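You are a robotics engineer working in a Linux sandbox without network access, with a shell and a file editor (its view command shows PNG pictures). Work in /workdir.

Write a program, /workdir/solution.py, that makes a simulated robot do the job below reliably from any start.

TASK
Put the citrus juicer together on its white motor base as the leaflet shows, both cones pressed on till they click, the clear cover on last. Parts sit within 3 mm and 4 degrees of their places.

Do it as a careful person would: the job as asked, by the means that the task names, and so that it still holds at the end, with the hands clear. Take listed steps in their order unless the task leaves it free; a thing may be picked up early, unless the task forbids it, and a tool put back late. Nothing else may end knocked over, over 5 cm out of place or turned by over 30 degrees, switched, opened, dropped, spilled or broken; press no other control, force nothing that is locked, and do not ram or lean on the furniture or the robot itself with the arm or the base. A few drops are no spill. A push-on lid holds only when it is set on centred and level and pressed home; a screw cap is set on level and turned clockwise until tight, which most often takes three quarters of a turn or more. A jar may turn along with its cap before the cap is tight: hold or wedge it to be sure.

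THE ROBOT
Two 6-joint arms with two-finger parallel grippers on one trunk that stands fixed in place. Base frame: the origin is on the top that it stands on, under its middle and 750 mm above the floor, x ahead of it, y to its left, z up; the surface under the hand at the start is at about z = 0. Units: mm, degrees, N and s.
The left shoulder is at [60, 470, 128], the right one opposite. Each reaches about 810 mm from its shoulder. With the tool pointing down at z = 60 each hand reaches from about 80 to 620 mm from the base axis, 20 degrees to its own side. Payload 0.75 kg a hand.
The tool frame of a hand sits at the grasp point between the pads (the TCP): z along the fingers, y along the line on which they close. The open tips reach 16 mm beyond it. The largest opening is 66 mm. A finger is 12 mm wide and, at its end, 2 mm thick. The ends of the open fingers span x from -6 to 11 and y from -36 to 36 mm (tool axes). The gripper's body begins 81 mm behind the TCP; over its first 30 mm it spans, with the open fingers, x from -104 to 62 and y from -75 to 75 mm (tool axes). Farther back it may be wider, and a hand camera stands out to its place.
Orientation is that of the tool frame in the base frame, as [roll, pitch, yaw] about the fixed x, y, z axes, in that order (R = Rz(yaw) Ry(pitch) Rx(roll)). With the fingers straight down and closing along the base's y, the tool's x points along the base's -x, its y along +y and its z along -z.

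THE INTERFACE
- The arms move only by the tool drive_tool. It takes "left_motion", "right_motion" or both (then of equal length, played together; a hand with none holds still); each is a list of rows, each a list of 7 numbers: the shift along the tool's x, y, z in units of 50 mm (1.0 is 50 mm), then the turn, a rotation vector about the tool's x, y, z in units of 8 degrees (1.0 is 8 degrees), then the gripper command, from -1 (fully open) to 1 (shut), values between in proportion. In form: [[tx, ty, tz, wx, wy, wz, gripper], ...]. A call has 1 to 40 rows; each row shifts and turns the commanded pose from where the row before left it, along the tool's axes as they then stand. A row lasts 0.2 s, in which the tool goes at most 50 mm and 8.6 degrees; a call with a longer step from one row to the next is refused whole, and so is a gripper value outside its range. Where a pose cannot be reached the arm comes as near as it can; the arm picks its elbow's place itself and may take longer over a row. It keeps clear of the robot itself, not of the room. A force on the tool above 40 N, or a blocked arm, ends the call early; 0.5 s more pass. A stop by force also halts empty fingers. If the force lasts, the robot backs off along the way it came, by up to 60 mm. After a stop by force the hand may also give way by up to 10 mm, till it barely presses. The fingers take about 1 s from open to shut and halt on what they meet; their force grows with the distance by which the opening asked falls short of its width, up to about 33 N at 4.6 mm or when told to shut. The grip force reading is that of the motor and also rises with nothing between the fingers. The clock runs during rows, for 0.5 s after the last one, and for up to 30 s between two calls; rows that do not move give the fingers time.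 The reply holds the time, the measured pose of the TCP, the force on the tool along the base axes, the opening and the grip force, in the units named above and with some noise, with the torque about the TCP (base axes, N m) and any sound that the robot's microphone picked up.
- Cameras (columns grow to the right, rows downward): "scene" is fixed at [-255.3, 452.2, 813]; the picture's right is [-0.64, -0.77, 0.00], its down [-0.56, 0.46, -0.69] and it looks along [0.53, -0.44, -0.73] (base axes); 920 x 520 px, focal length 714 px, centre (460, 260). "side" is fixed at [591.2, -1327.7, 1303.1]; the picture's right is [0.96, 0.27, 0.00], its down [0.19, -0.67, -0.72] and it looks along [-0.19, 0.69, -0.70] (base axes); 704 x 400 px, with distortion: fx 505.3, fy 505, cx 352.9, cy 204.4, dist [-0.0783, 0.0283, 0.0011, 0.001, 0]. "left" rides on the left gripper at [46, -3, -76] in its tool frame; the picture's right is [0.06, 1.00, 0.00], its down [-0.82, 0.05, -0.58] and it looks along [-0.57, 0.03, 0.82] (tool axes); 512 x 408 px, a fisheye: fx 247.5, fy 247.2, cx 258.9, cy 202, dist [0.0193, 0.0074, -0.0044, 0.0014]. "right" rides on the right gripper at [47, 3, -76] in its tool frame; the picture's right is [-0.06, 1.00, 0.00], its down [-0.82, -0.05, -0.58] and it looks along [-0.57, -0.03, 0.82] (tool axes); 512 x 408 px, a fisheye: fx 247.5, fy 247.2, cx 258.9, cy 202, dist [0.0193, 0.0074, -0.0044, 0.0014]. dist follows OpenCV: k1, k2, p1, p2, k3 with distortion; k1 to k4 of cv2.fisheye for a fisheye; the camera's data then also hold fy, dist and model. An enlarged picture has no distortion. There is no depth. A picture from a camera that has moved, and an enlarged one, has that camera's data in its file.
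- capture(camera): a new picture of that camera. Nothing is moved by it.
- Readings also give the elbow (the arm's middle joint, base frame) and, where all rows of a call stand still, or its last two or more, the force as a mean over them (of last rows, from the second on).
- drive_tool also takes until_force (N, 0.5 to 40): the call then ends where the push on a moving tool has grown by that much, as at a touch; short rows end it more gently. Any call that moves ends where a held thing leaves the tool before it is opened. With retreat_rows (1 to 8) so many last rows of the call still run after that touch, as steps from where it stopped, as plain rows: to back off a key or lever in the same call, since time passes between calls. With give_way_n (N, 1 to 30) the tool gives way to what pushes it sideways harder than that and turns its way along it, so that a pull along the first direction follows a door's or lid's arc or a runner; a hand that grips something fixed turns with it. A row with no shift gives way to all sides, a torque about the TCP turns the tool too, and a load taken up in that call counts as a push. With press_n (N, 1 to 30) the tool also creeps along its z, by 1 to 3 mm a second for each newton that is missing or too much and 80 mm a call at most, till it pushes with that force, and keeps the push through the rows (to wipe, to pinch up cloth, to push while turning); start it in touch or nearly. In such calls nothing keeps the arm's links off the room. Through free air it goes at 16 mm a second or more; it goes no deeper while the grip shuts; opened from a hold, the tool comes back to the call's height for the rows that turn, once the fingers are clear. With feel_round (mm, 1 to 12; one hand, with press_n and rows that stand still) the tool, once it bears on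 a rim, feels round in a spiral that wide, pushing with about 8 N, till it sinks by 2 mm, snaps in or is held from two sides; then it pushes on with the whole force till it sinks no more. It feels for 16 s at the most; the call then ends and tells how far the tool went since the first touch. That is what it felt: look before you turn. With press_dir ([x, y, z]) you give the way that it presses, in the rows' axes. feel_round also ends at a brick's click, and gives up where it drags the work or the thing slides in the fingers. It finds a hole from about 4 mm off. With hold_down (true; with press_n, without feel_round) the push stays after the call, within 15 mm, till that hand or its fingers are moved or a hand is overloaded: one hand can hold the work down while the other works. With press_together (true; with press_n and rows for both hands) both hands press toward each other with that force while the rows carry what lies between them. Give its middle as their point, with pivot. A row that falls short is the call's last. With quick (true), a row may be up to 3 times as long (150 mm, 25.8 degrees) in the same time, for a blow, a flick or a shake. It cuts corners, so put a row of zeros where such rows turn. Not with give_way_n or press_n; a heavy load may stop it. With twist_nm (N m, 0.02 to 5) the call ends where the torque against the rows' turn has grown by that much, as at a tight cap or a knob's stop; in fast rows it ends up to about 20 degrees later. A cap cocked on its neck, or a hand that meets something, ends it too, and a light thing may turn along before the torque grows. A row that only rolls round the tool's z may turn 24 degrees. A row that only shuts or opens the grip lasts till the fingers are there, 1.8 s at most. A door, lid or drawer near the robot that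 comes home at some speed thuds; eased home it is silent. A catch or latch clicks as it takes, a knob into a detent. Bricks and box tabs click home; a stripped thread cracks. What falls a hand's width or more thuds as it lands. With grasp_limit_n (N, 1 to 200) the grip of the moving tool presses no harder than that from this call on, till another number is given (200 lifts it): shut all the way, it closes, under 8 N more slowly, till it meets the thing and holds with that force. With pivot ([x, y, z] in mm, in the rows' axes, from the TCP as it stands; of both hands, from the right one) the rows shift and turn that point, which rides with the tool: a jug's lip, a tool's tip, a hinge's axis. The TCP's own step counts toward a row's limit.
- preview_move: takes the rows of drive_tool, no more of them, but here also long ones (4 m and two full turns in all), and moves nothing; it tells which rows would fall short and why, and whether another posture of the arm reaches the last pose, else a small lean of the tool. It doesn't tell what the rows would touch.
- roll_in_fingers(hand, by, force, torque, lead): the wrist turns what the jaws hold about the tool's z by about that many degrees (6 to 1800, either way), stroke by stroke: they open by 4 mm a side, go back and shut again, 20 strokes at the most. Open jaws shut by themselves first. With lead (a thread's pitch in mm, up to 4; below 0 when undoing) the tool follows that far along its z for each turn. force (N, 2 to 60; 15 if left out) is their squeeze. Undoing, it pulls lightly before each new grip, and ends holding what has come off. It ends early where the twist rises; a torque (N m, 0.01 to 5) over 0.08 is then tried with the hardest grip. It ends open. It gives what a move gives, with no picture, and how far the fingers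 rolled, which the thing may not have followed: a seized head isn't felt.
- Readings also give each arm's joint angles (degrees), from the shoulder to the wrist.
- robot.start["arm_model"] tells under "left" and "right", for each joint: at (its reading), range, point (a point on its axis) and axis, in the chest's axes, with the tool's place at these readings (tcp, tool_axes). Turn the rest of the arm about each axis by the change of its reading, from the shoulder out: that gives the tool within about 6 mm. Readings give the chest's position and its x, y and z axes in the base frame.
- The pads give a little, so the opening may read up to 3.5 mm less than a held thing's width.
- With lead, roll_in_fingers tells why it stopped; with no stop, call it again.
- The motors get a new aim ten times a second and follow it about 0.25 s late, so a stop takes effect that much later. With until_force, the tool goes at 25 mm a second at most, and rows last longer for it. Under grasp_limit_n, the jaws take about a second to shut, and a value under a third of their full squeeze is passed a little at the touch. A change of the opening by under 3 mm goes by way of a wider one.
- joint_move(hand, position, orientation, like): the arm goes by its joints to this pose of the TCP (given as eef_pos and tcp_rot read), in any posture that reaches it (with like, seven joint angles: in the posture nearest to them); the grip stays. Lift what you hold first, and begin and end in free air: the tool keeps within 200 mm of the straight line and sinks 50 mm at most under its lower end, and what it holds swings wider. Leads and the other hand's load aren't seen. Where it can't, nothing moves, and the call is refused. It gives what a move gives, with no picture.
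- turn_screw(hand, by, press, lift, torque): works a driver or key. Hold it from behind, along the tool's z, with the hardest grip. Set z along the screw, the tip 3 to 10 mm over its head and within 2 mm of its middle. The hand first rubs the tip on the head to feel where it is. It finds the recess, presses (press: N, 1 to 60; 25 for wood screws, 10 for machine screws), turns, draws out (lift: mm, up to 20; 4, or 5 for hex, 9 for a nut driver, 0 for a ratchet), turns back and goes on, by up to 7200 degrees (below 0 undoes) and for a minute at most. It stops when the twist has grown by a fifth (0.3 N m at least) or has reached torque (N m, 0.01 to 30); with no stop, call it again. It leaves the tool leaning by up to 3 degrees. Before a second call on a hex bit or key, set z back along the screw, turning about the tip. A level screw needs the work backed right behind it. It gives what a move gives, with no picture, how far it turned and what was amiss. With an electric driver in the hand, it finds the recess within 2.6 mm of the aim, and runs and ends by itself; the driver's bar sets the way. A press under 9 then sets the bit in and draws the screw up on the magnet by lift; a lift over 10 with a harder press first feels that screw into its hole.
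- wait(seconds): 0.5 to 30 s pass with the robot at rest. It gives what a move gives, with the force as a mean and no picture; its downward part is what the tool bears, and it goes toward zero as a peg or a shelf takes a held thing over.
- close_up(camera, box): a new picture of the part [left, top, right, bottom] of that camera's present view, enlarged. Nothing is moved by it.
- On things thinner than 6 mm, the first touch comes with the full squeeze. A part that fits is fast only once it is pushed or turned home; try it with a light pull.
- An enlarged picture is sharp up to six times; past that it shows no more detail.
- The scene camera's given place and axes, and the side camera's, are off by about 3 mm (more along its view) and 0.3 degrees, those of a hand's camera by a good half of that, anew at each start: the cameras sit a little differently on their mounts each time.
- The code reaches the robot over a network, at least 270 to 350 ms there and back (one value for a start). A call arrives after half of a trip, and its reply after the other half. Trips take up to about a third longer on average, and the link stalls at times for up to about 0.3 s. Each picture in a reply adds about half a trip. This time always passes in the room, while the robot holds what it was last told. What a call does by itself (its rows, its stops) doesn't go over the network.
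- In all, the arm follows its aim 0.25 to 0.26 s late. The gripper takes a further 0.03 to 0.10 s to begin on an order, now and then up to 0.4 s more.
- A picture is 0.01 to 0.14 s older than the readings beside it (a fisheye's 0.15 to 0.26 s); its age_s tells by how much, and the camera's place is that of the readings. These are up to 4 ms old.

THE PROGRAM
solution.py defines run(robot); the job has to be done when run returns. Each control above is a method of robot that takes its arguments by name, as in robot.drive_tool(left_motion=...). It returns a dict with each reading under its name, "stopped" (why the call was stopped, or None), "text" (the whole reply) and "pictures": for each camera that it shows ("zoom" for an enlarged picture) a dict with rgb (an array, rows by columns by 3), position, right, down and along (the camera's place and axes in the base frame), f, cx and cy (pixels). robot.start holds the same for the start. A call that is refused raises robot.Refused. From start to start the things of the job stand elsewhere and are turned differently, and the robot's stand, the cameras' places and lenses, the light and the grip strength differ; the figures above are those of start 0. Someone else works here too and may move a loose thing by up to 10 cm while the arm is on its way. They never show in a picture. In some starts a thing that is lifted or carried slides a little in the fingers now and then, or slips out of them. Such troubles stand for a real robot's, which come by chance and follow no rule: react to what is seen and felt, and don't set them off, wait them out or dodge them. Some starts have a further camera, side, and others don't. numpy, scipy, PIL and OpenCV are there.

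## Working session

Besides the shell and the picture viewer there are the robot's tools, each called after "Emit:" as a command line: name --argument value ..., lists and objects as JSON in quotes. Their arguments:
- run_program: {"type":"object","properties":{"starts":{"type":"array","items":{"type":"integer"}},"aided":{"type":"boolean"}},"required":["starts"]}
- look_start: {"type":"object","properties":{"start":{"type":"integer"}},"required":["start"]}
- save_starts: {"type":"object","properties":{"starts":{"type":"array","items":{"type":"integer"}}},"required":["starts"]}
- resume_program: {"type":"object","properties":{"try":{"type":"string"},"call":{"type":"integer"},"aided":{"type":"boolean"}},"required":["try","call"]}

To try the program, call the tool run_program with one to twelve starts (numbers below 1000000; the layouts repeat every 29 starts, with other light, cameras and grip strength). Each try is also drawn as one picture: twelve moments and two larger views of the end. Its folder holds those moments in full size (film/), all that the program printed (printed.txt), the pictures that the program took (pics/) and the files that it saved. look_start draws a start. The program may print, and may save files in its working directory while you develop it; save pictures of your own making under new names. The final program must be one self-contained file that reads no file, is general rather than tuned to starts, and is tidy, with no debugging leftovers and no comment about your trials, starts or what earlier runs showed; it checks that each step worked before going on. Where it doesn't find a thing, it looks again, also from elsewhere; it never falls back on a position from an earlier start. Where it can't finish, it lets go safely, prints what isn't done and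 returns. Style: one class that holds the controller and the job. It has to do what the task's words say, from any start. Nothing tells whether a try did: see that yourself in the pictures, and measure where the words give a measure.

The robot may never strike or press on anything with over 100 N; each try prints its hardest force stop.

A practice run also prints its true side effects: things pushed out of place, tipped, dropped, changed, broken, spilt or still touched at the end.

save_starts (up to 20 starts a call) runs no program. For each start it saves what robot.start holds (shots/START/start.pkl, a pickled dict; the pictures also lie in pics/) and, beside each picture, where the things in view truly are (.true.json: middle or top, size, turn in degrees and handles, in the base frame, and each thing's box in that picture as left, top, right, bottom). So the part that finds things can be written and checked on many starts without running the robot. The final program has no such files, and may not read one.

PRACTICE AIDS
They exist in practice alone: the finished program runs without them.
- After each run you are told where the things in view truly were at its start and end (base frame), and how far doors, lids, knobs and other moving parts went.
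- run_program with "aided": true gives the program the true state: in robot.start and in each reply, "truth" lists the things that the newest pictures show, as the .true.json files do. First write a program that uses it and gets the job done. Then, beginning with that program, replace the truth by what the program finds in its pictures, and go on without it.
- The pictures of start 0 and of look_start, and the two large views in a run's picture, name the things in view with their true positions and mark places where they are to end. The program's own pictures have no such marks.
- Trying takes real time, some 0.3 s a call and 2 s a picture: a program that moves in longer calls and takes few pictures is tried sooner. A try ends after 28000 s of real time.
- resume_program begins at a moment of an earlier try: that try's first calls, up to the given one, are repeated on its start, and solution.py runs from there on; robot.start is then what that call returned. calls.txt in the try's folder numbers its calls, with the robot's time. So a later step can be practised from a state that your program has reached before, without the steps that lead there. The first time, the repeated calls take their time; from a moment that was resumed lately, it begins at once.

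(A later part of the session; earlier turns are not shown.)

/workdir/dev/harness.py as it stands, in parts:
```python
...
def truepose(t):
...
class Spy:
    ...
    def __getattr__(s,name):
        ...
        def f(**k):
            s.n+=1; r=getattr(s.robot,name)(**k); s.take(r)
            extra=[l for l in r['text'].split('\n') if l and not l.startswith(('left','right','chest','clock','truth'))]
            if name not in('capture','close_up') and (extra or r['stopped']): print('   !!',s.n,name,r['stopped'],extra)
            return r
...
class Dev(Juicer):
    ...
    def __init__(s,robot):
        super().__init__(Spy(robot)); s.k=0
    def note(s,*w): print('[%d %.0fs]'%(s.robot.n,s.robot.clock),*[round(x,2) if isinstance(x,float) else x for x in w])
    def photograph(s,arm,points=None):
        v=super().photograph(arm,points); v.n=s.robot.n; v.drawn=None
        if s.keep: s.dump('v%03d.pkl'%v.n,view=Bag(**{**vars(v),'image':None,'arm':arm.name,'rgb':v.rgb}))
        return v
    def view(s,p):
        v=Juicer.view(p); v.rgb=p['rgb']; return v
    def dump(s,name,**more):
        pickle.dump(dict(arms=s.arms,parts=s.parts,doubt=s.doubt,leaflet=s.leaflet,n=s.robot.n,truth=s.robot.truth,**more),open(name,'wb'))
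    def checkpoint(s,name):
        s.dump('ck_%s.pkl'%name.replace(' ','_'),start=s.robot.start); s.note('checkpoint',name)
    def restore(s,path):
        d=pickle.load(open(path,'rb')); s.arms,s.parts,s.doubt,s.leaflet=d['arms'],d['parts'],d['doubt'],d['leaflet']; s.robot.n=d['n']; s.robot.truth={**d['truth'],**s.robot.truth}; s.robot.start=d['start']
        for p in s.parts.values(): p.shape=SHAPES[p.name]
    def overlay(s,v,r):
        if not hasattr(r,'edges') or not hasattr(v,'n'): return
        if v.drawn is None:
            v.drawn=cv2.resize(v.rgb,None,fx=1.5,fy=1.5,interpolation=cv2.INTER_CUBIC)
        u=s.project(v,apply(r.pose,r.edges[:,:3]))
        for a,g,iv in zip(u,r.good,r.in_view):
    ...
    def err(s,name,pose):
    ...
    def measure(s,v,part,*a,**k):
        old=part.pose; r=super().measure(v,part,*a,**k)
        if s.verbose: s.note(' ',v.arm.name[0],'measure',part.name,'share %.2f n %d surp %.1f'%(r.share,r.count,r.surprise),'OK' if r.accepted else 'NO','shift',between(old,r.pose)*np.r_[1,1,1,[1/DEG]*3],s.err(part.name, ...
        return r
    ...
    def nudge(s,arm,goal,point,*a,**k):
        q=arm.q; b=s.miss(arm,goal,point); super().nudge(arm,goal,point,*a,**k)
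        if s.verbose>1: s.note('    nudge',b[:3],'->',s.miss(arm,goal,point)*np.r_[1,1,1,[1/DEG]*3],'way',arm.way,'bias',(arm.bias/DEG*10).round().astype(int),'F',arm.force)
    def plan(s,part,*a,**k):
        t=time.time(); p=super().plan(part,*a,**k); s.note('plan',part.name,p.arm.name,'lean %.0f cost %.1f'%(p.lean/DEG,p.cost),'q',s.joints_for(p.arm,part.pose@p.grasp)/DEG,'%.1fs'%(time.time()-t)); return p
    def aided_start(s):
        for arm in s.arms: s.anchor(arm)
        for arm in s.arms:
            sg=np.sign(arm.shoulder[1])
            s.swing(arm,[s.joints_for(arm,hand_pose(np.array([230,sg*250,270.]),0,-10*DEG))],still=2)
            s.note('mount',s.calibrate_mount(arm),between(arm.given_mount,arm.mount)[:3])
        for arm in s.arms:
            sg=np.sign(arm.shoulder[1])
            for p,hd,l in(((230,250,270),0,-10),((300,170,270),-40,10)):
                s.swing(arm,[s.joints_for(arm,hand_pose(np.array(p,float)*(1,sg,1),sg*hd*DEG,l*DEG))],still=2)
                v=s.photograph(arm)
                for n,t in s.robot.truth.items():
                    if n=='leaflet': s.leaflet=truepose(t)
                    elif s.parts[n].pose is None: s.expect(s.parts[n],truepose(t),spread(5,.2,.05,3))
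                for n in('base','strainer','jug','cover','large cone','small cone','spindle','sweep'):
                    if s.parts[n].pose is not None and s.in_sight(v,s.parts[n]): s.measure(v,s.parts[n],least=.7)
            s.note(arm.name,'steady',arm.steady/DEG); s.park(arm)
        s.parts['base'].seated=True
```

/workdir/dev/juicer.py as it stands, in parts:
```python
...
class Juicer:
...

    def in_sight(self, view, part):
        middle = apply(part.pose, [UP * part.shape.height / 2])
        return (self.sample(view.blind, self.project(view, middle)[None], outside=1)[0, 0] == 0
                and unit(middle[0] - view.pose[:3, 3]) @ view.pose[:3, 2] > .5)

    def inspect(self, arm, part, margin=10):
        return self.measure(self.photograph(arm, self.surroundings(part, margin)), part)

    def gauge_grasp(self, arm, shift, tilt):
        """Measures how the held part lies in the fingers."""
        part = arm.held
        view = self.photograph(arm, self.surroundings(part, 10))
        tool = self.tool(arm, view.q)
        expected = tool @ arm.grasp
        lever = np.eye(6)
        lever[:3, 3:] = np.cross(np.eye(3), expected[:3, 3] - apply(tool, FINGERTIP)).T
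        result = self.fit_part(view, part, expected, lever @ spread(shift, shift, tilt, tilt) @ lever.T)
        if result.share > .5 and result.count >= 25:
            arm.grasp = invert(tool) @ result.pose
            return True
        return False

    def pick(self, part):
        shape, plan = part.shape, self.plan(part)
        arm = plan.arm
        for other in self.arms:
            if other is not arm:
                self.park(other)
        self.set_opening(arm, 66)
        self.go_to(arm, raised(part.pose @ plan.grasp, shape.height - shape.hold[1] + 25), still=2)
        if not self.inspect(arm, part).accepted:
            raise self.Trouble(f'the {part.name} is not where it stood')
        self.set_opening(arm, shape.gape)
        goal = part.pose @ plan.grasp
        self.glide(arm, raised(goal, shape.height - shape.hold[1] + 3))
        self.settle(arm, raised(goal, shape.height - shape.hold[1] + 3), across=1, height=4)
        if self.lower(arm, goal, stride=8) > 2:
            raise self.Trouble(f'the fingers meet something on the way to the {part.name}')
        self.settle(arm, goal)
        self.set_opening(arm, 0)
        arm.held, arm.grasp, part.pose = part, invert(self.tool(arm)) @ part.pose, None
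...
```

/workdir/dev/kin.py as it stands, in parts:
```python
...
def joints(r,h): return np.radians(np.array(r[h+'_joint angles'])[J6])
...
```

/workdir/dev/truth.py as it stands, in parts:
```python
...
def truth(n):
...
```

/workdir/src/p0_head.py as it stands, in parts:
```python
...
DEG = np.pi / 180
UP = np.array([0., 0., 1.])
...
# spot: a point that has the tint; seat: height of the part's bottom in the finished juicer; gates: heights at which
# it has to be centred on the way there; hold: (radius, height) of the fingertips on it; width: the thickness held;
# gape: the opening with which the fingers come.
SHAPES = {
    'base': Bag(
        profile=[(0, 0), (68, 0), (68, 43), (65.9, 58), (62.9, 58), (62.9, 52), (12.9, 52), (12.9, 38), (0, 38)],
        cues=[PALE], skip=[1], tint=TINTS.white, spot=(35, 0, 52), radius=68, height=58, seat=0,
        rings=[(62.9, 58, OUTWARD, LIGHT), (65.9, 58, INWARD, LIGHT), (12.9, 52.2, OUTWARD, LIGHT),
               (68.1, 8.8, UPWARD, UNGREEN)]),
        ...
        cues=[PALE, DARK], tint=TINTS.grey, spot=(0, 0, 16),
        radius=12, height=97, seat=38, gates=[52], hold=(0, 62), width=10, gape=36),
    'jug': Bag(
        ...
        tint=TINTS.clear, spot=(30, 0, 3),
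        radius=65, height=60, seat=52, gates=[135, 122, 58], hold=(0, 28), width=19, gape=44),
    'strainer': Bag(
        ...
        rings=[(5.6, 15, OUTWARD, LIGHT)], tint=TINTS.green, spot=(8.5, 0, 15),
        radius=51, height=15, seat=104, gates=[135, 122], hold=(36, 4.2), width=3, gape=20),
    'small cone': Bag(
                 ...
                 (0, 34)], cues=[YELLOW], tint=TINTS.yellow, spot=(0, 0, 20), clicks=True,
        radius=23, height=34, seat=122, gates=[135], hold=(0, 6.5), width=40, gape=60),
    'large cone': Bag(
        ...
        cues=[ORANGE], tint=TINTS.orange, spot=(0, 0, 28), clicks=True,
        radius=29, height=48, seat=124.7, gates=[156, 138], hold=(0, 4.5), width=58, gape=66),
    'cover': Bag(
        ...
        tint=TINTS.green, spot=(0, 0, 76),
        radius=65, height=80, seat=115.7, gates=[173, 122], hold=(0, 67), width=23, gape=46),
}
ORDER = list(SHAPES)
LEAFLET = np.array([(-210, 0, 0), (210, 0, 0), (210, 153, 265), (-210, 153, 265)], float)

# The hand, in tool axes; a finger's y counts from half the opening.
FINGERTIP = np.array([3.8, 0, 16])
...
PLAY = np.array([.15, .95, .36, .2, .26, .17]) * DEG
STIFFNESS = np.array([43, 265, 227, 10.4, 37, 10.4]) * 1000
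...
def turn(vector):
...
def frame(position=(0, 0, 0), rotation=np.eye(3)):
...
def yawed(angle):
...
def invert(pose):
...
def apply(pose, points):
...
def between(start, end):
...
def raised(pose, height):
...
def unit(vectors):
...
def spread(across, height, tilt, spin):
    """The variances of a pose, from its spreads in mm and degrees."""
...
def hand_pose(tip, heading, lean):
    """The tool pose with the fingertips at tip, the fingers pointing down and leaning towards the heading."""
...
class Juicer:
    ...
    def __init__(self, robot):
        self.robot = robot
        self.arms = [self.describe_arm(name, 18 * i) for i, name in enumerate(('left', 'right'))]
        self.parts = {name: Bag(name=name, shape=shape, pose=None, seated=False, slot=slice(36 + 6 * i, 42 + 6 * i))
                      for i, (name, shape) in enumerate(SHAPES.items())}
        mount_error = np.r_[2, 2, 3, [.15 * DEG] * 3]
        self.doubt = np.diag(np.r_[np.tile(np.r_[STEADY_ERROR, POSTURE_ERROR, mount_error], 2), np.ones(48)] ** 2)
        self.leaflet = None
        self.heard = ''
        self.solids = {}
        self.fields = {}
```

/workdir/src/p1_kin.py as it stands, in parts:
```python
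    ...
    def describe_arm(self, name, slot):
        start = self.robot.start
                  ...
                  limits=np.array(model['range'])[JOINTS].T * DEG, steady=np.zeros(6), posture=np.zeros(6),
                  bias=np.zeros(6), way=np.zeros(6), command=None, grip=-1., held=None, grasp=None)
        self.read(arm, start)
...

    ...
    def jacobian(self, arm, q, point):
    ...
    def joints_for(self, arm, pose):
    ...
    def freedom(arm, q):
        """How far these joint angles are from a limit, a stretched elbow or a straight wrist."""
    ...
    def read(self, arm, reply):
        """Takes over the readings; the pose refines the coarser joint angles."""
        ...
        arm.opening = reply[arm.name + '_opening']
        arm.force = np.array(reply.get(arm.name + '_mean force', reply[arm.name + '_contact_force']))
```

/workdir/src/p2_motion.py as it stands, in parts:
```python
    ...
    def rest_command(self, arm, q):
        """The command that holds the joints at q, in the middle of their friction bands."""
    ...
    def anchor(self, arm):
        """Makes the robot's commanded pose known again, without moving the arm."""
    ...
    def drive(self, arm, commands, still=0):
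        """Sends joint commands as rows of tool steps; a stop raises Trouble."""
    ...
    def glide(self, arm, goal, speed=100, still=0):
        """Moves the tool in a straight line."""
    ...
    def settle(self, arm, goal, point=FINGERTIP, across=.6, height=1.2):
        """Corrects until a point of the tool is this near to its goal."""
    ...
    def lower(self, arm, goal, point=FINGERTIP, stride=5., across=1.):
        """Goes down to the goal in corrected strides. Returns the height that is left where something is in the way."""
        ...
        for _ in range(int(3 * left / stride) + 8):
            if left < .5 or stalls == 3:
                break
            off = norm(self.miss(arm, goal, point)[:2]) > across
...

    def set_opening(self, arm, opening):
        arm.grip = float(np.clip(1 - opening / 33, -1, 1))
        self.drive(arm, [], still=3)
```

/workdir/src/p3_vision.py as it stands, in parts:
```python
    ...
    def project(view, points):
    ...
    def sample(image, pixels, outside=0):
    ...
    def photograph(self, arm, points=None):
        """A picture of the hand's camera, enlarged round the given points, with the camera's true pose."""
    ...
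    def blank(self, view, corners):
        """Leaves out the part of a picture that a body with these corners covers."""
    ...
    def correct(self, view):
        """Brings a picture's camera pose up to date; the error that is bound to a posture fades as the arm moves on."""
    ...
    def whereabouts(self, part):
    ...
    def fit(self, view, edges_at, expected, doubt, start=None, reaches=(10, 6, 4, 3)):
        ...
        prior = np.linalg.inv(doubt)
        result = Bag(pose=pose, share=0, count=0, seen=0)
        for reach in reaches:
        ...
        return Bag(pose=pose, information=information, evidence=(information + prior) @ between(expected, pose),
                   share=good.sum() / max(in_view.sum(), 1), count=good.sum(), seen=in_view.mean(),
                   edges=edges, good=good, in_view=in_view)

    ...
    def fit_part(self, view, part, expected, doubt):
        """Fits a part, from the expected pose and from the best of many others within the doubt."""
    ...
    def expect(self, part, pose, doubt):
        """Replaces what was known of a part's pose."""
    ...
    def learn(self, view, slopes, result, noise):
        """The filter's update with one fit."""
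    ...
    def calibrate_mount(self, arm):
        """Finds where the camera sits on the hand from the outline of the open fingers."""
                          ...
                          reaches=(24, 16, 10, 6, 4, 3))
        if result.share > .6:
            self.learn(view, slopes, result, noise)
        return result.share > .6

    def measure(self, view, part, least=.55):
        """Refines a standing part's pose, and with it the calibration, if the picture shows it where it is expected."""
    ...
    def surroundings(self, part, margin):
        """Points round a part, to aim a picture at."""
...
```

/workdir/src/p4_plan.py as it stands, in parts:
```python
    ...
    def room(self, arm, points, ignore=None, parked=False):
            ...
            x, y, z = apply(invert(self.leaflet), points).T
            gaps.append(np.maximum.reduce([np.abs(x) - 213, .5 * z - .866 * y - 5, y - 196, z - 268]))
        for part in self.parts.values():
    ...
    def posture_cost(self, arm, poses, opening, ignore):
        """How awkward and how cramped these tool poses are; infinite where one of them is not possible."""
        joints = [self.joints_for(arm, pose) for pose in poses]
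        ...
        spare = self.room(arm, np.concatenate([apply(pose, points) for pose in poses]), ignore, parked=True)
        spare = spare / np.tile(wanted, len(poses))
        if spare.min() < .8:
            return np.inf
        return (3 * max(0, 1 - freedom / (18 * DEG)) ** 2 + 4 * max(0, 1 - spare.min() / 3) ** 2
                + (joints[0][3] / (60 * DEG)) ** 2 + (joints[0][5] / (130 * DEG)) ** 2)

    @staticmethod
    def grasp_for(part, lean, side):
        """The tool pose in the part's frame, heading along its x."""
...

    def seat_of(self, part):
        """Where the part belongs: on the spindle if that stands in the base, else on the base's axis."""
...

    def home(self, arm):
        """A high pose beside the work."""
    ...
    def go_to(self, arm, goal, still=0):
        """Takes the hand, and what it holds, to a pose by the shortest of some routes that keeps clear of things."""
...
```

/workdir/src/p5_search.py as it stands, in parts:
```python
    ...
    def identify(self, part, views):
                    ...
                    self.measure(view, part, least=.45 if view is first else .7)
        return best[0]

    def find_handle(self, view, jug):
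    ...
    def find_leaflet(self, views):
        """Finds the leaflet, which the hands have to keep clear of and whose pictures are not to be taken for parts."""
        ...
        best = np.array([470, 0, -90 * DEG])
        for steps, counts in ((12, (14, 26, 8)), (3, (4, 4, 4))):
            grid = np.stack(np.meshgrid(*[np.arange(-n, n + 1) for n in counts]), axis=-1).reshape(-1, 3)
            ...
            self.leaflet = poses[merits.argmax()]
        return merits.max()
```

```bash
cd /workdir; python - <<'E'
p='src/p0_head.py'; s=open(p).read()
s=s.replace("gates=[156, 138]","gates=[138]").replace("gates=[173, 122]","gates=[122]")
s=s.replace("hold=(0, 62), width=10","hold=(0, 62), width=9").replace("width=19, gape=44","width=18.5, gape=44").replace("width=3, gape=20","width=2, gape=20").replace("width=40, gape=60","width=38.5, gape=60").replace("width=58, gape=66","width=55, gape=66").replace("width=23, gape=46","width=22, gape=46")
s=s.replace("hold: (radius, height) of the fingertips on it; width: the thickness held;","hold: (radius, height) of the fingertips on it; width: the opening then;")
s=s.replace('''        self.leaflet = None
''','''        self.leaflet = None
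        self.troubles = (RuntimeError, ValueError, robot.Refused)
''')
open(p,'w').write(s)

p='src/p1_kin.py'; s=open(p).read()
s=s.replace("command=None, grip=-1., held=None, grasp=None)","command=None, grip=-1., held=None, grasp=None,\n                  calibrated=False)")
s=s.replace("        arm.force = np.array(reply.get(arm.name + '_mean force', reply[arm.name + '_contact_force']))\n","")
open(p,'w').write(s)

p='src/p2_motion.py'; s=open(p).read()
s=s.replace("            if left < .5 or stalls == 3:\n","            if left < .5 or stalls == 3 or self.clicked():\n")
s=s.replace('''    def set_opening(''','''    def clicked(self):
        return 'snap' in self.heard or 'click' in self.heard

    def press(self, arm, force):
        """Pushes straight down with the fingertips, by the stiffness of the joints, and eases off again."""
        torques = -force * self.jacobian(arm, arm.q + arm.steady, apply(self.tool(arm), FINGERTIP))[2]
        strain = torques / STIFFNESS
        loaded = self.rest_command(arm, arm.q) + strain + np.clip(strain, -PLAY, PLAY)
        self.drive(arm, np.linspace(arm.command, loaded, 6)[1:], still=2)
        self.drive(arm, np.linspace(arm.command, self.rest_command(arm, arm.q), 3)[1:])
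        arm.way = np.zeros(6)

    def set_opening(''')
s=s.replace('''        arm.grip = float(np.clip(1 - opening / 33, -1, 1))
        self.drive(arm, [], still=3)
''','''        grip = float(np.clip(1 - opening / 33, -1, 1))
        if grip != arm.grip or abs(arm.opening - opening) > 3:
            arm.grip = grip
            self.drive(arm, [], still=3)
''')
open(p,'w').write(s)

p='src/p3_vision.py'; s=open(p).read()
s=s.replace('''        if result.share > .6:
            self.learn(view, slopes, result, noise)
        return result.share > .6
''','''        arm.calibrated = result.share > .6
        if arm.calibrated:
            self.learn(view, slopes, result, noise)
''')
open(p,'w').write(s)

p='src/p4_plan.py'; s=open(p).read()
s=s.replace('''        """How awkward and how cramped these tool poses are; infinite where one of them is not possible."""''','''        """How awkward and how cramped these tool poses are: over 20 if too cramped, infinite if out of reach."""''')
s=s.replace('''        spare = spare / np.tile(wanted, len(poses))
        if spare.min() < .8:
            return np.inf
        return (3 * max(0, 1 - freedom / (18 * DEG)) ** 2 + 4 * max(0, 1 - spare.min() / 3) ** 2
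                + (joints[0][3] / (60 * DEG)) ** 2 + (joints[0][5] / (130 * DEG)) ** 2)
''','''        spare = spare / np.tile(wanted, len(poses))
        return (3 * max(0, 1 - freedom / (18 * DEG)) ** 2 + 4 * max(0, 1 - spare.min() / 3) ** 2
                + 20 * np.sum(spare < .8) + (joints[0][3] / (60 * DEG)) ** 2 + (joints[0][5] / (130 * DEG)) ** 2)
''')
a=s.index("    def seat_of"); b=s.index("    def home")
s=s[:a]+'''    def seat_of(self, part, height=None):
        """Where the part belongs, or where it has to be at this height on its way there."""
        base, spindle, strainer = (self.parts[name] for name in ('base', 'spindle', 'strainer'))
        height = part.shape.seat if height is None else height
        centre = base.pose[:3, 3]
        if part.name == 'cover' and strainer.seated:
            centre = (centre + strainer.pose[:3, 3]) / 2
        elif height > 102 and spindle.seated:
            centre = apply(spindle.pose, UP * spindle.shape.height)
        return frame((*centre[:2], height))

    def stack_top(self):
        return max(part.shape.seat + part.shape.height for part in self.parts.values() if part.seated)

    def placing(self, arm, part, in_hand, target, lift):
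        """The best turn about the upright in which to set the held part on a target, and its cost."""
        options = []
        for yaw in np.arange(24) * 15 * DEG:
            poses = [raised(target @ yawed(yaw) @ invert(in_hand), height) for height in (0, lift)]
            options.append((self.posture_cost(arm, poses, part.shape.width + 8, part), yaw))
        return min(options)

    def plan(self, part):
        """Chooses the arm and the grasp that suit both the place where the part stands and its seat."""
        shape, best = part.shape, Bag(cost=np.inf)
        yaws = np.arange(0, 360, 120 if part.name == 'sweep' else 15) * DEG
        for arm, lean, side in itertools.product(self.arms, np.array([-20, -10, 0, 10, 17, 24, 30, 36]) * DEG,
                                                 (-1, 1) if part.name == 'strainer' else (1,)):
            grasp = self.grasp_for(part, lean, side)
            placing = self.placing(arm, part, invert(grasp), self.seat_of(part), self.stack_top() + HOVER - shape.seat)
            base_cost = ((lean - 5 * DEG) / (25 * DEG)) ** 2 + placing[0]
            for yaw in yaws if base_cost < best.cost else ():
                turned = yawed(yaw) @ grasp
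                poses = [raised(part.pose @ turned, lift) for lift in (0, 25, shape.height - shape.hold[1] + 30)]
                cost = base_cost + self.posture_cost(arm, poses, shape.gape, part)
                if cost < best.cost:
                    best = Bag(cost=cost, arm=arm, grasp=turned, lean=lean)
        if best.cost > 60:
            raise self.Trouble(f'no hand can bring the {part.name} to its place')
        return best

'''+s[b:]
s=s.replace("np.abs(x) - 213, .5 * z - .866 * y - 5, y - 196, z - 268","np.abs(x) - 220, .5 * z - .866 * y - 10, y - 200, z - 272")
open(p,'w').write(s)
p='src/p0_head.py'; s=open(p).read()
s=s.replace('''ORDER = list(SHAPES)
''','''ORDER = list(SHAPES)
HOVER = 18
''')
open(p,'w').write(s)

p='src/p5_search.py'; s=open(p).read()
s=s.replace("((12, (14, 26, 8)), (3, (4, 4, 4)))","((16, (9, 18, 5)), (4, (4, 4, 4)))").replace("        return merits.max()\n","")
s=s.replace("        return best[0]\n","")
s+='''
    def in_sight(self, view, part):
        middle = apply(part.pose, [UP * part.shape.height / 2])
        return (self.sample(view.blind, self.project(view, middle)[None], outside=1)[0, 0] == 0
                and unit(middle[0] - view.pose[:3, 3]) @ view.pose[:3, 2] > .5)

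    def review(self, view):
        """Refines the parts that a picture shows well, and forgets the loose ones that are no longer there."""
        top = [part for part in self.parts.values() if part.seated][-1]
        for part in self.parts.values():
            if part.pose is not None and self.in_sight(view, part):
                result = self.measure(view, part, least=.68)
                loose = not part.seated or part is top and part.name == 'base'
                if loose and result.seen > .8 and result.shown > 20 and result.share < .3:
                    part.pose = None

    def missing(self):
        return [part for part in self.parts.values() if self.whereabouts(part) is None]

    def survey(self):
        """Looks over the table, each time from other places, until no part is missing."""
        for shift, heading in ((0, 0), (90, -20), (-110, 20), (180, 10)):
            views = []
            for arm in self.arms:
                self.park(arm)
            for arm in (arm for arm in self.arms if not arm.held):
                side = np.sign(arm.shoulder[1])
                self.set_opening(arm, 66)
                for x, y, lean in ((200, 230, -12), (290, 250, 8), (335, 220, 30)):
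                    tip = np.array([x + max(shift, 0) / 6, side * (y + shift), 300 + min(shift, 0) / 3])
                    self.go_to(arm, hand_pose(tip, side * heading * DEG, lean * DEG), still=2)
                    if not arm.calibrated:
                        self.calibrate_mount(arm)
                    views.append(self.photograph(arm))
                self.park(arm)
            for view in views:
                self.review(view)
            for names in (('cover', 'jug', 'strainer', 'base'), ('large cone', 'small cone', 'spindle', 'sweep')):
                for name in names:
                    if self.whereabouts(self.parts[name]) is None:
                        self.identify(self.parts[name], views)
                for view in views:
                    self.correct(view)
                if self.leaflet is None:
                    self.find_leaflet(views)
                for view in views if self.leaflet is not None else ():
                    self.blank(view, apply(self.leaflet, LEAFLET))
            if not self.missing():
                return
'''
open(p,'w').write(s)
p='src/p3_vision.py'; s=open(p).read()
s=s.replace("result = Bag(pose=pose, share=0, count=0, seen=0)","result = Bag(pose=pose, share=0, count=0, seen=0, shown=0)")
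s=s.replace("seen=in_view.mean(),\n                   edges=edges,","seen=in_view.mean(),\n                   shown=in_view.sum(), edges=edges,")
open(p,'w').write(s)
p='src/p0_head.py'; s=open(p).read()
s=s.replace("pose=None, seated=False, slot=slice(36 + 6 * i, 42 + 6 * i))\n                      for","pose=None, seated=name == 'base',\n                                slot=slice(36 + 6 * i, 42 + 6 * i)) for")
open(p,'w').write(s)
E
cat > src/p6_job.py <<'E'

    # ---------------------------------------------------------------- the job

    def inspect(self, arm, part, least=.5):
        return self.measure(self.photograph(arm, self.surroundings(part, 12)), part, least).accepted

    def holding(self, arm):
        return arm.held is not None and .45 * arm.held.shape.width < arm.opening < arm.held.shape.width + 6

    def gauge_grasp(self, arm):
        """Measures how the held part lies in the fingers; it may have slid."""
        part = arm.held
        if not self.holding(arm):
            raise self.Trouble(f'the {part.name} is not between the fingers')
        view = self.photograph(arm, self.surroundings(part, 12))
        tool = self.tool(arm, view.q)
        expected = tool @ arm.grasp
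        lever = np.eye(6)
        lever[:3, 3:] = np.cross(np.eye(3), expected[:3, 3] - apply(tool, FINGERTIP)).T
        result = self.fit_part(view, part, expected, lever @ spread(1.5, 1.5, 3, 3) @ lever.T)
        if result.share < .8:
            slid = self.fit_part(view, part, expected, lever @ spread(4, 6, 10, 8) @ lever.T)
            result = slid if slid.share > result.share + .1 else result
        if result.share > .45 and result.count >= 20:
            arm.grasp = invert(tool) @ result.pose
            return True
        return False

    def pick(self, part):
        shape, plan = part.shape, self.plan(part)
        arm, clear = plan.arm, shape.height - shape.hold[1]

        def goal(lift=0.):
            return raised(part.pose @ plan.grasp, lift)

        for other in self.arms:
            if other is not arm:
                self.park(other)
        self.set_opening(arm, 66)
        lifts = [lift for lift in (140, 110, 80) if self.freedom(arm, self.joints_for(arm, goal(lift))) > 0]
        self.go_to(arm, goal(max(lifts + [clear + 25])), still=2)
        known = len(self.missing())
        self.review(self.photograph(arm))
        if len(self.missing()) > known:
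            raise self.Trouble('a part is no longer where it stood')
        self.glide(arm, goal(clear + 25), still=2)
        if not self.inspect(arm, part):
            part.pose = None
            raise self.Trouble(f'the {part.name} is no longer where it stood')
        self.set_opening(arm, shape.gape)
        play = min((shape.gape - shape.width - 3) / 7, 2.5)
        self.glide(arm, goal(clear + 3))
        self.settle(arm, goal(clear + 3), across=play, height=4)
        if self.lower(arm, goal(), stride=10, across=play) > 2.5:
            raise self.Trouble(f'the fingers meet something on the way to the {part.name}')
        self.settle(arm, goal(), across=.9)
        self.set_opening(arm, 0)
        arm.held, arm.grasp, part.pose = part, invert(self.tool(arm)) @ part.pose, None
        if self.holding(arm):
            self.glide(arm, raised(self.tool(arm), 30), speed=40, still=2)
        if not self.gauge_grasp(arm):
            raise self.Trouble(f'the {part.name} is not seen in the fingers')

    def pass_gate(self, arm, goal, gate):
        """Centres the held part over an edge and sinks it past; where it catches, tries again a little to the side."""
        part, point = arm.held, arm.grasp[:3, 3]
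        if self.whereabouts(part)[2, 3] > gate + 13:
            self.glide(arm, goal(gate + 7), speed=40)
        for radius, angle in [(0, 0)] + [(1.2 + .15 * i, 137 * i * DEG) for i in range(9)]:
            aside = frame((radius * np.cos(angle), radius * np.sin(angle), 0))
            self.settle(arm, aside @ goal(gate + 3), point, across=.6, height=2)
            if self.lower(arm, aside @ goal(max(gate - 4, part.shape.seat)), point, stride=3.6, across=.8) < 2.2:
                return
            if self.clicked():
                return
            self.gauge_grasp(arm)
            point = arm.grasp[:3, 3]
        raise self.Trouble(f'the {part.name} catches on the way down')

    def place(self, arm):
        part, shape = arm.held, arm.held.shape
        hover = self.stack_top() + HOVER

        def goal(height):
            return self.seat_of(part, height) @ yawed(yaw) @ invert(arm.grasp)

        cost, yaw = self.placing(arm, part, arm.grasp, self.seat_of(part), hover - shape.seat)
        if cost > 200:
            raise self.Trouble(f'the {part.name} cannot be put on as it is held')
        self.go_to(arm, goal(hover), still=2)
        if not self.gauge_grasp(arm):
            raise self.Trouble(f'the {part.name} is not seen in the fingers')
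        self.review(self.photograph(arm))
        if self.parts['base'].pose is None:
            raise self.Trouble('the base is no longer where it stood')
        self.heard = ''
        for gate in shape.gates:
            self.pass_gate(arm, goal, gate)
        for _ in range(3):
            self.lower(arm, goal(shape.seat), arm.grasp[:3, 3], stride=4, across=.7)
            for force in (8, 14, 20) if hasattr(shape, 'clicks') else ():
                if not self.clicked():
                    self.press(arm, force)
            self.gauge_grasp(arm)
            if self.clicked() if hasattr(shape, 'clicks') else self.whereabouts(part)[2, 3] < shape.seat + 2:
                break
        else:
            raise self.Trouble(f'the {part.name} does not go down on its seat')
        self.release(arm, shape.seat)

    def release(self, arm, height):
        """Opens the fingers on a part that stands at this height, and lifts them clear of it."""
        part, pose = arm.held, self.whereabouts(arm.held)
        part.seated, self.heard = self.clicked(), ''
        self.set_opening(arm, part.shape.width + 12)
        arm.held = None
        self.expect(part, frame((*pose[:2, 3], height), turn(np.cross(pose[:3, 2], UP)) @ pose[:3, :3]),
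                    spread(1.5, 1, 1, 5))
        for other in self.parts.values():
            if other.seated and other.name != 'base':
                self.doubt[other.slot, other.slot] += spread(.5, 0, .4 if other.name == 'spindle' else 0, 2)
        top = max(height + part.shape.height, self.stack_top())
        self.glide(arm, raised(self.tool(arm), top + 14 - apply(self.tool(arm), FINGERTIP)[2]), still=1)
        self.set_opening(arm, 66)

    def confirm(self, arm, part):
        """Checks by eye that the part sits level, centred and low enough."""
        self.review(self.photograph(arm))
        seen = part.pose is not None and self.inspect(arm, part, least=.45)
        if not part.seated:
            if not seen:
                part.pose = None
                raise self.Trouble(f'the {part.name} is not seen in its place')
            miss = between(self.seat_of(part), part.pose)
            if norm(miss[:2]) > 3 or miss[2] > 2.5 or part.pose[2, 2] < np.cos(3.5 * DEG):
                raise self.Trouble(f'the {part.name} sits askew')
            part.seated = True

    def park(self, arm):
        if norm(self.miss(arm, self.home(arm), FINGERTIP)[:3]) > 30:
            self.go_to(arm, self.home(arm))

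    def recover(self):
        """Draws the hands straight up from whatever they were at."""
        for arm in self.arms:
            if arm.held and self.holding(arm) and self.clicked():
                self.release(arm, arm.held.shape.seat)
            elif arm.held and not self.holding(arm):
                arm.held = None
                self.set_opening(arm, 30)
            self.heard = ''
            tip = apply(self.tool(arm), FINGERTIP)
            if tip[2] < 200:
                near = any(part.seated and part.pose is not None and norm((part.pose[:3, 3] - tip)[:2]) < 110
                           for part in self.parts.values())
                under = self.whereabouts(arm.held)[2, 3] if arm.held else tip[2]
                self.glide(arm, raised(self.tool(arm), max((self.stack_top() if near else 90) + HOVER - under, 0)), 50)

    def install(self, part):
        for attempt in range(6):
            try:
                if attempt:
                    self.recover()
                if part.seated:
                    return
                if self.missing():
                    self.survey()
                for needed in (part, self.parts['base']):
                    if self.whereabouts(needed) is None:
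                        raise self.Trouble(f'the {needed.name} is not to be found')
                if not any(arm.held for arm in self.arms):
                    self.pick(part)
                arm = next(arm for arm in self.arms if arm.held)
                self.place(arm)
                self.confirm(arm, part)
                return
            except self.troubles as trouble:
                reason = str(trouble)
                self.note('TROUBLE', trouble)
        raise self.Trouble(reason)

    def run(self):
        try:
            for arm in self.arms:
                self.anchor(arm)
            for name in ORDER[1:]:
                self.install(self.parts[name])
        except self.troubles as trouble:
            left = ', '.join(name for name, part in self.parts.items() if not part.seated)
            print(f'Not in place: {left}; {trouble}.')
        self.recover()
        for arm in self.arms:
            self.park(arm)

    def note(self, *words):
        pass
E
./build.sh
python - <<'E'
p='dev/harness.py'; s=open(p).read()
a=s.index("    def aided_start")
s=s[:a]+'''    def note(s,*w):
        print('[%d %.0fs]'%(s.robot.n,s.robot.clock),*[round(x,2) if isinstance(x,float) else x for x in w],file=s.log,flush=True)
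        if w[0] in('TROUBLE','!!'): print('[%d %.0fs]'%(s.robot.n,s.robot.clock),*w)
        if w[0]=='TROUBLE':
            if not isinstance(w[1],RuntimeError): traceback.print_exc()
            s.checkpoint('trouble%d'%s.robot.n)
    def install(s,part):
        s.checkpoint(part.name); super().install(part)
        t=s.robot.truth.get(part.name); b=s.robot.truth.get('base')
        s.note('DONE',part.name,'est',(part.pose-s.parts['base'].pose)[:3,3] if part.pose is not None else None,*(('true',(truepose(t)-truepose(b))[:3,3],t['tilt']) if t and b else ()))
    def identify(s,part,views):
        super().identify(part,views); s.note('identify',part.name,None if part.pose is None else (part.pose[:3,3],s.err(part.name,part.pose)))
    def pass_gate(s,arm,goal,gate):
        n=s.robot.n; super().pass_gate(arm,goal,gate); s.note('  gate',gate,'calls',s.robot.n-n,s.whereabouts(arm.held)[:3,3])
    def press(s,arm,force):
        a=s.tool(arm); super().press(arm,force); s.note('  press',force,between(a,s.tool(arm))[:3],s.clicked())
    def release(s,arm,h):
        s.note('  release',arm.held.name,s.whereabouts(arm.held)[:3,3]-s.seat_of(arm.held)[:3,3]); super().release(arm,h)
'''
s=s.replace("""    def note(s,*w): print('[%d %.0fs]'%(s.robot.n,s.robot.clock),*[round(x,2) if isinstance(x,float) else x for x in w])
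""","")
s=s.replace("super().__init__(Spy(robot)); s.k=0","super().__init__(Spy(robot)); s.log=open('log.txt','w') if hasattr(robot,'capture') else sys.stdout; s.robot.owner=s")
s=s.replace("print('   !!',s.n,name,r['stopped'],extra)","s.owner.note('!!',name,r['stopped'],extra)")
s=s.replace(",'F',arm.force)",")")
s=s.replace("        if s.verbose: s.note(' ',v.arm.name[0],'measure'","        if s.verbose and r.shown>5: s.note(' ',v.arm.name[0],'measure'")
s=s.replace("'share %.2f n %d surp %.1f'%(r.share,r.count,r.surprise)","'share %.2f n %d seen %.1f surp %.1f'%(r.share,r.count,r.seen,r.surprise)")
s=s.replace("Bag(**{**vars(v),'image':None,","Bag(**{**vars(v),'image':None,'logs':None,")
s=s.replace("pickle.dump(dict(arms=s.arms,","pickle.dump(dict(arms=[Bag(**{**vars(a),'lens':None}) for a in s.arms],")
open(p,'w').write(s)
E
cat > solution.py <<'E'
import sys; sys.path.insert(0,'/workdir/dev')
from harness import *
def run(robot):
    s=Dev(robot); s.verbose=2; s.run()
E
python -c "
import sys; sys.path.insert(0,'dev')
import harness"
```

```text
(no output)
```

Emit:
run_program --starts '[40,41,43,44]' --aided true

```text
start 40: the program crashed; ended at 2 s after 2 calls; force stops 0; side effects: none; picture: runs/019_start40/film.png
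truly, at the start (base frame, mm): juicer motor base middle [260.0, 5.0, 29.0], turned -92.0 degrees; drive spindle middle [432.0, 41.0, 48.0], turned 108.0 degrees; juicer jug middle [133.0, 202.0, 30.0], turned -86.0 degrees; pulp strainer middle [222.0, -218.0, 11.0], turned 44.0 degrees; pulp sweep middle [524.0, 349.0, 8.0], turned 108.0 degrees; juicer cover middle [464.0, -405.0, 40.0], turned 118.0 degrees; small juicing cone middle [393.0, -149.0, 17.0], turned -151.0 degrees; large juicing cone middle [333.0, 185.0, 24.0], turned 84.0 degrees; leaflet middle [583.0, -65.0, 133.0], turned -89.0 degrees; mill spring middle [268.0, 420.0, 8.0], turned 90.0 degrees; pepper mill knob middle [348.0, 440.0, 9.0], turned 90.0 degrees; pepper mill foot middle [263.0, 493.0, 10.0], turned 90.0 degrees; pepper grinder ring middle [363.0, 515.0, 7.0], turned 90.0 degrees
truly, at the end (base frame, mm): juicer motor base middle [260.0, 5.0, 29.0], turned -92.0 degrees; drive spindle middle [432.0, 41.0, 48.0], turned 108.0 degrees; juicer jug middle [133.0, 202.0, 30.0], turned -86.0 degrees; pulp strainer middle [222.0, -218.0, 11.0], turned 44.0 degrees; pulp sweep middle [524.0, 349.0, 8.0], turned 108.0 degrees; juicer cover middle [464.0, -405.0, 40.0], turned 118.0 degrees; small juicing cone middle [393.0, -149.0, 17.0], turned -151.0 degrees; large juicing cone middle [333.0, 185.0, 24.0], turned 84.0 degrees; leaflet middle [583.0, -65.0, 133.0], turned -89.0 degrees; mill spring middle [268.0, 420.0, 8.0], turned 90.0 degrees; pepper mill knob middle [348.0, 440.0, 9.0], turned 90.0 degrees; pepper mill foot middle [263.0, 493.0, 10.0], turned 90.0 degrees; pepper grinder ring middle [363.0, 515.0, 7.0], turned 90.0 degrees
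[2 2s] TROUBLE the left arm finds no free way
[2 2s] TROUBLE the left arm finds no free way
[2 2s] TROUBLE the left arm finds no free way
[2 2s] TROUBLE the left arm finds no free way
[2 2s] TROUBLE the left arm finds no free way
[2 2s] TROUBLE the left arm finds no free way
Not in place: spindle, jug, strainer, sweep, small cone, large cone, cover; the left arm finds no free way.
Traceback (most recent call last):
  File "solution.py", line 4, in run
    s=Dev(robot); s.verbose=2; s.run()
                               ~~~~~^^
  File "/workdir/dev/juicer.py", line 1218, in run
    self.park(arm)
    ~~~~~~~~~^^^^^
  File "/workdir/dev/juicer.py", line 1166, in park
    self.go_to(arm, self.home(arm))
    ~~~~~~~~~~^^^^^^^^^^^^^^^^^^^^^
  File "/workdir/dev/juicer.py", line 873, in go_to
    raise self.Trouble(f'the {arm.name} arm finds no free way')
RuntimeError: the left arm finds no free way

start 41: the program crashed; ended at 2 s after 2 calls; force stops 0; side effects: none; picture: runs/019_start41/film.png
truly, at the start (base frame, mm): juicer motor base middle [204.0, -60.0, 29.0], turned -175.0 degrees; drive spindle middle [326.0, -53.0, 48.0], turned 105.0 degrees; juicer jug middle [304.0, 139.0, 30.0], turned -172.0 degrees; pulp strainer middle [183.0, -222.0, 11.0], turned 95.0 degrees; pulp sweep middle [295.0, 286.0, 8.0], turned 174.0 degrees; juicer cover middle [295.0, -457.0, 40.0], turned 128.0 degrees; small juicing cone middle [364.0, -168.0, 17.0], turned 5.0 degrees; large juicing cone middle [365.0, 16.0, 24.0], turned 103.0 degrees; leaflet middle [528.0, -158.0, 133.0], turned -91.0 degrees; pepper mill knob middle [298.0, 390.0, 9.0], turned 90.0 degrees; mill spring middle [218.0, 370.0, 8.0], turned 90.0 degrees; pepper mill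 foot middle [213.0, 443.0, 10.0], turned 90.0 degrees; pepper grinder ring middle [313.0, 465.0, 7.0], turned 90.0 degrees; pepper mill body middle [233.0, 530.0, 44.0], turned 90.0 degrees
truly, at the end (base frame, mm): juicer motor base middle [204.0, -60.0, 29.0], turned -175.0 degrees; drive spindle middle [326.0, -53.0, 48.0], turned 105.0 degrees; juicer jug middle [304.0, 139.0, 30.0], turned -172.0 degrees; pulp strainer middle [183.0, -222.0, 11.0], turned 95.0 degrees; pulp sweep middle [295.0, 286.0, 8.0], turned 174.0 degrees; juicer cover middle [295.0, -457.0, 40.0], turned 128.0 degrees; small juicing cone middle [364.0, -168.0, 17.0], turned 5.0 degrees; large juicing cone middle [365.0, 16.0, 24.0], turned 103.0 degrees; leaflet middle [528.0, -158.0, 133.0], turned -91.0 degrees; pepper mill knob middle [298.0, 390.0, 9.0], turned 90.0 degrees; mill spring middle [218.0, 370.0, 8.0], turned 90.0 degrees; pepper mill foot middle [213.0, 443.0, 10.0], turned 90.0 degrees; pepper grinder ring middle [313.0, 465.0, 7.0], turned 90.0 degrees; pepper mill body middle [233.0, 530.0, 44.0], turned 90.0 degrees
[2 2s] TROUBLE the left arm finds no free way
[2 2s] TROUBLE the left arm finds no free way
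[2 2s] TROUBLE the left arm finds no free way
[2 2s] TROUBLE the left arm finds no free way
[2 2s] TROUBLE the left arm finds no free way
[2 2s] TROUBLE the left arm finds no free way
Not in place: spindle, jug, strainer, sweep, small cone, large cone, cover; the left arm finds no free way.
Traceback (most recent call last):
  File "solution.py", line 4, in run
    s=Dev(robot); s.verbose=2; s.run()
                               ~~~~~^^
  File "/workdir/dev/juicer.py", line 1218, in run
    self.park(arm)
    ~~~~~~~~~^^^^^
  File "/workdir/dev/juicer.py", line 1166, in park
    self.go_to(arm, self.home(arm))
    ~~~~~~~~~~^^^^^^^^^^^^^^^^^^^^^
  File "/workdir/dev/juicer.py", line 873, in go_to
    raise self.Trouble(f'the {arm.name} arm finds no free way')
RuntimeError: the left arm finds no free way

start 43: the program ran to its end; ended at 613 s after 318 calls; force stops 0; side effects: none; picture: runs/019_start43/film.png
truly, at the start (base frame, mm): juicer motor base middle [186.0, -2.0, 29.0], turned -85.0 degrees; drive spindle middle [314.0, -36.0, 48.0], turned 58.0 degrees; juicer jug middle [255.0, 170.0, 30.0], turned -174.0 degrees; pulp strainer middle [158.0, -184.0, 11.0], turned 97.0 degrees; pulp sweep middle [395.0, 335.0, 8.0], turned -99.0 degrees; juicer cover middle [247.0, -372.0, 40.0], turned 73.0 degrees; small juicing cone middle [401.0, -286.0, 17.0], turned -94.0 degrees; large juicing cone middle [425.0, 75.0, 24.0], turned 89.0 degrees; mill spring middle [268.0, 420.0, 8.0], turned 90.0 degrees; pepper mill knob middle [348.0, 440.0, 9.0], turned 90.0 degrees; leaflet middle [591.0, 25.0, 133.0], turned -94.0 degrees; pepper mill foot middle [263.0, 493.0, 10.0], turned 90.0 degrees; pepper grinder ring middle [363.0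, 515.0, 7.0], turned 90.0 degrees
truly, at the end (base frame, mm): juicer motor base middle [186.0, -2.0, 29.0], turned -85.0 degrees; drive spindle middle [187.0, -2.0, 86.0], turned 73.0 degrees; juicer jug middle [201.0, -7.0, 82.0], turned 165.0 degrees; pulp strainer middle [187.0, -3.0, 111.0], turned 103.0 degrees; pulp sweep middle [175.0, 1.0, 112.0], turned 165.0 degrees; juicer cover middle [188.0, -4.0, 156.0], turned 22.0 degrees; small juicing cone middle [187.0, -2.0, 139.0], turned -55.0 degrees; large juicing cone middle [187.0, -2.0, 149.0], turned 55.0 degrees; mill spring middle [268.0, 420.0, 8.0], turned 90.0 degrees; pepper mill knob middle [348.0, 440.0, 9.0], turned 90.0 degrees; pepper mill body middle [283.0, 580.0, 44.0], turned 90.0 degrees; pepper mill foot middle [263.0, 493.0, 10.0], turned 90.0 degrees; pepper grinder ring middle [363.0, 515.0, 7.0], turned 90.0 degrees; pepper mill head middle [383.0, 603.0, 17.0], turned -90.0 degrees; spinach cannelloni middle [212.0, -672.0, 22.0], turned -91.0 degrees; pepper grinder shaft middle [398.0, 695.0, 69.0], turned -90.0 degrees
[153 302s] !! drive_tool stopped in row 13 (left hand): the held thing left the tool; the commanded pose is now the measured one ['stopped in row 13 (left hand): the held thing left the tool; the commanded pose is now the measured one']
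[154 303s] TROUBLE the left arm was stopped (stopped in row 13 (left hand): the held thing left the tool; the commanded pose is now the measured one)
[234 457s] !! drive_tool None ['heard: snap']
[276 531s] !! drive_tool None ['heard: snap']

start 44: the program ran to its end; ended at 566 s after 315 calls; force stops 0; side effects: none; picture: runs/019_start44/film.png
truly, at the start (base frame, mm): juicer motor base middle [262.0, -67.0, 29.0], turned -83.0 degrees; drive spindle middle [421.0, -35.0, 48.0], turned 54.0 degrees; juicer jug middle [256.0, 94.0, 30.0], turned 177.0 degrees; pulp strainer middle [199.0, -244.0, 11.0], turned 163.0 degrees; pulp sweep middle [408.0, 264.0, 8.0], turned -87.0 degrees; juicer cover middle [510.0, -430.0, 40.0], turned -133.0 degrees; small juicing cone middle [270.0, -402.0, 17.0], turned 122.0 degrees; large juicing cone middle [411.0, 45.0, 24.0], turned 107.0 degrees; leaflet middle [585.0, -63.0, 133.0], turned -93.0 degrees; mill spring middle [268.0, 370.0, 8.0], turned 90.0 degrees; pepper mill knob middle [348.0, 390.0, 9.0], turned 90.0 degrees
truly, at the end (base frame, mm): juicer motor base middle [261.0, -67.0, 29.0], turned -83.0 degrees; drive spindle middle [262.0, -67.0, 86.0], turned 62.0 degrees; juicer jug middle [278.0, -70.0, 82.0], turned 170.0 degrees; pulp strainer middle [262.0, -68.0, 111.0], turned 156.0 degrees; pulp sweep middle [250.0, -64.0, 112.0], turned 166.0 degrees; juicer cover middle [262.0, -68.0, 156.0], turned -84.0 degrees; small juicing cone middle [262.0, -67.0, 139.0], turned 128.0 degrees; large juicing cone middle [262.0, -67.0, 149.0], turned 82.0 degrees; pepper mill body middle [283.0, 530.0, 44.0], turned 90.0 degrees; pepper mill foot middle [263.0, 443.0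, 10.0], turned 90.0 degrees; pepper mill knob middle [348.0, 390.0, 9.0], turned 90.0 degrees; pepper grinder ring middle [363.0, 465.0, 7.0], turned 90.0 degrees; pepper mill head middle [383.0, 553.0, 17.0], turned -90.0 degrees; pepper grinder shaft middle [398.0, 645.0, 69.0], turned -90.0 degrees; mill caddy middle [289.0, 675.0, 9.0], turned -90.0 degrees; salt grinder shaft middle [398.0, 705.0, 69.0], turned -90.0 degrees
[234 420s] !! drive_tool None ['heard: snap']
[277 493s] !! drive_tool None ['heard: snap']
```

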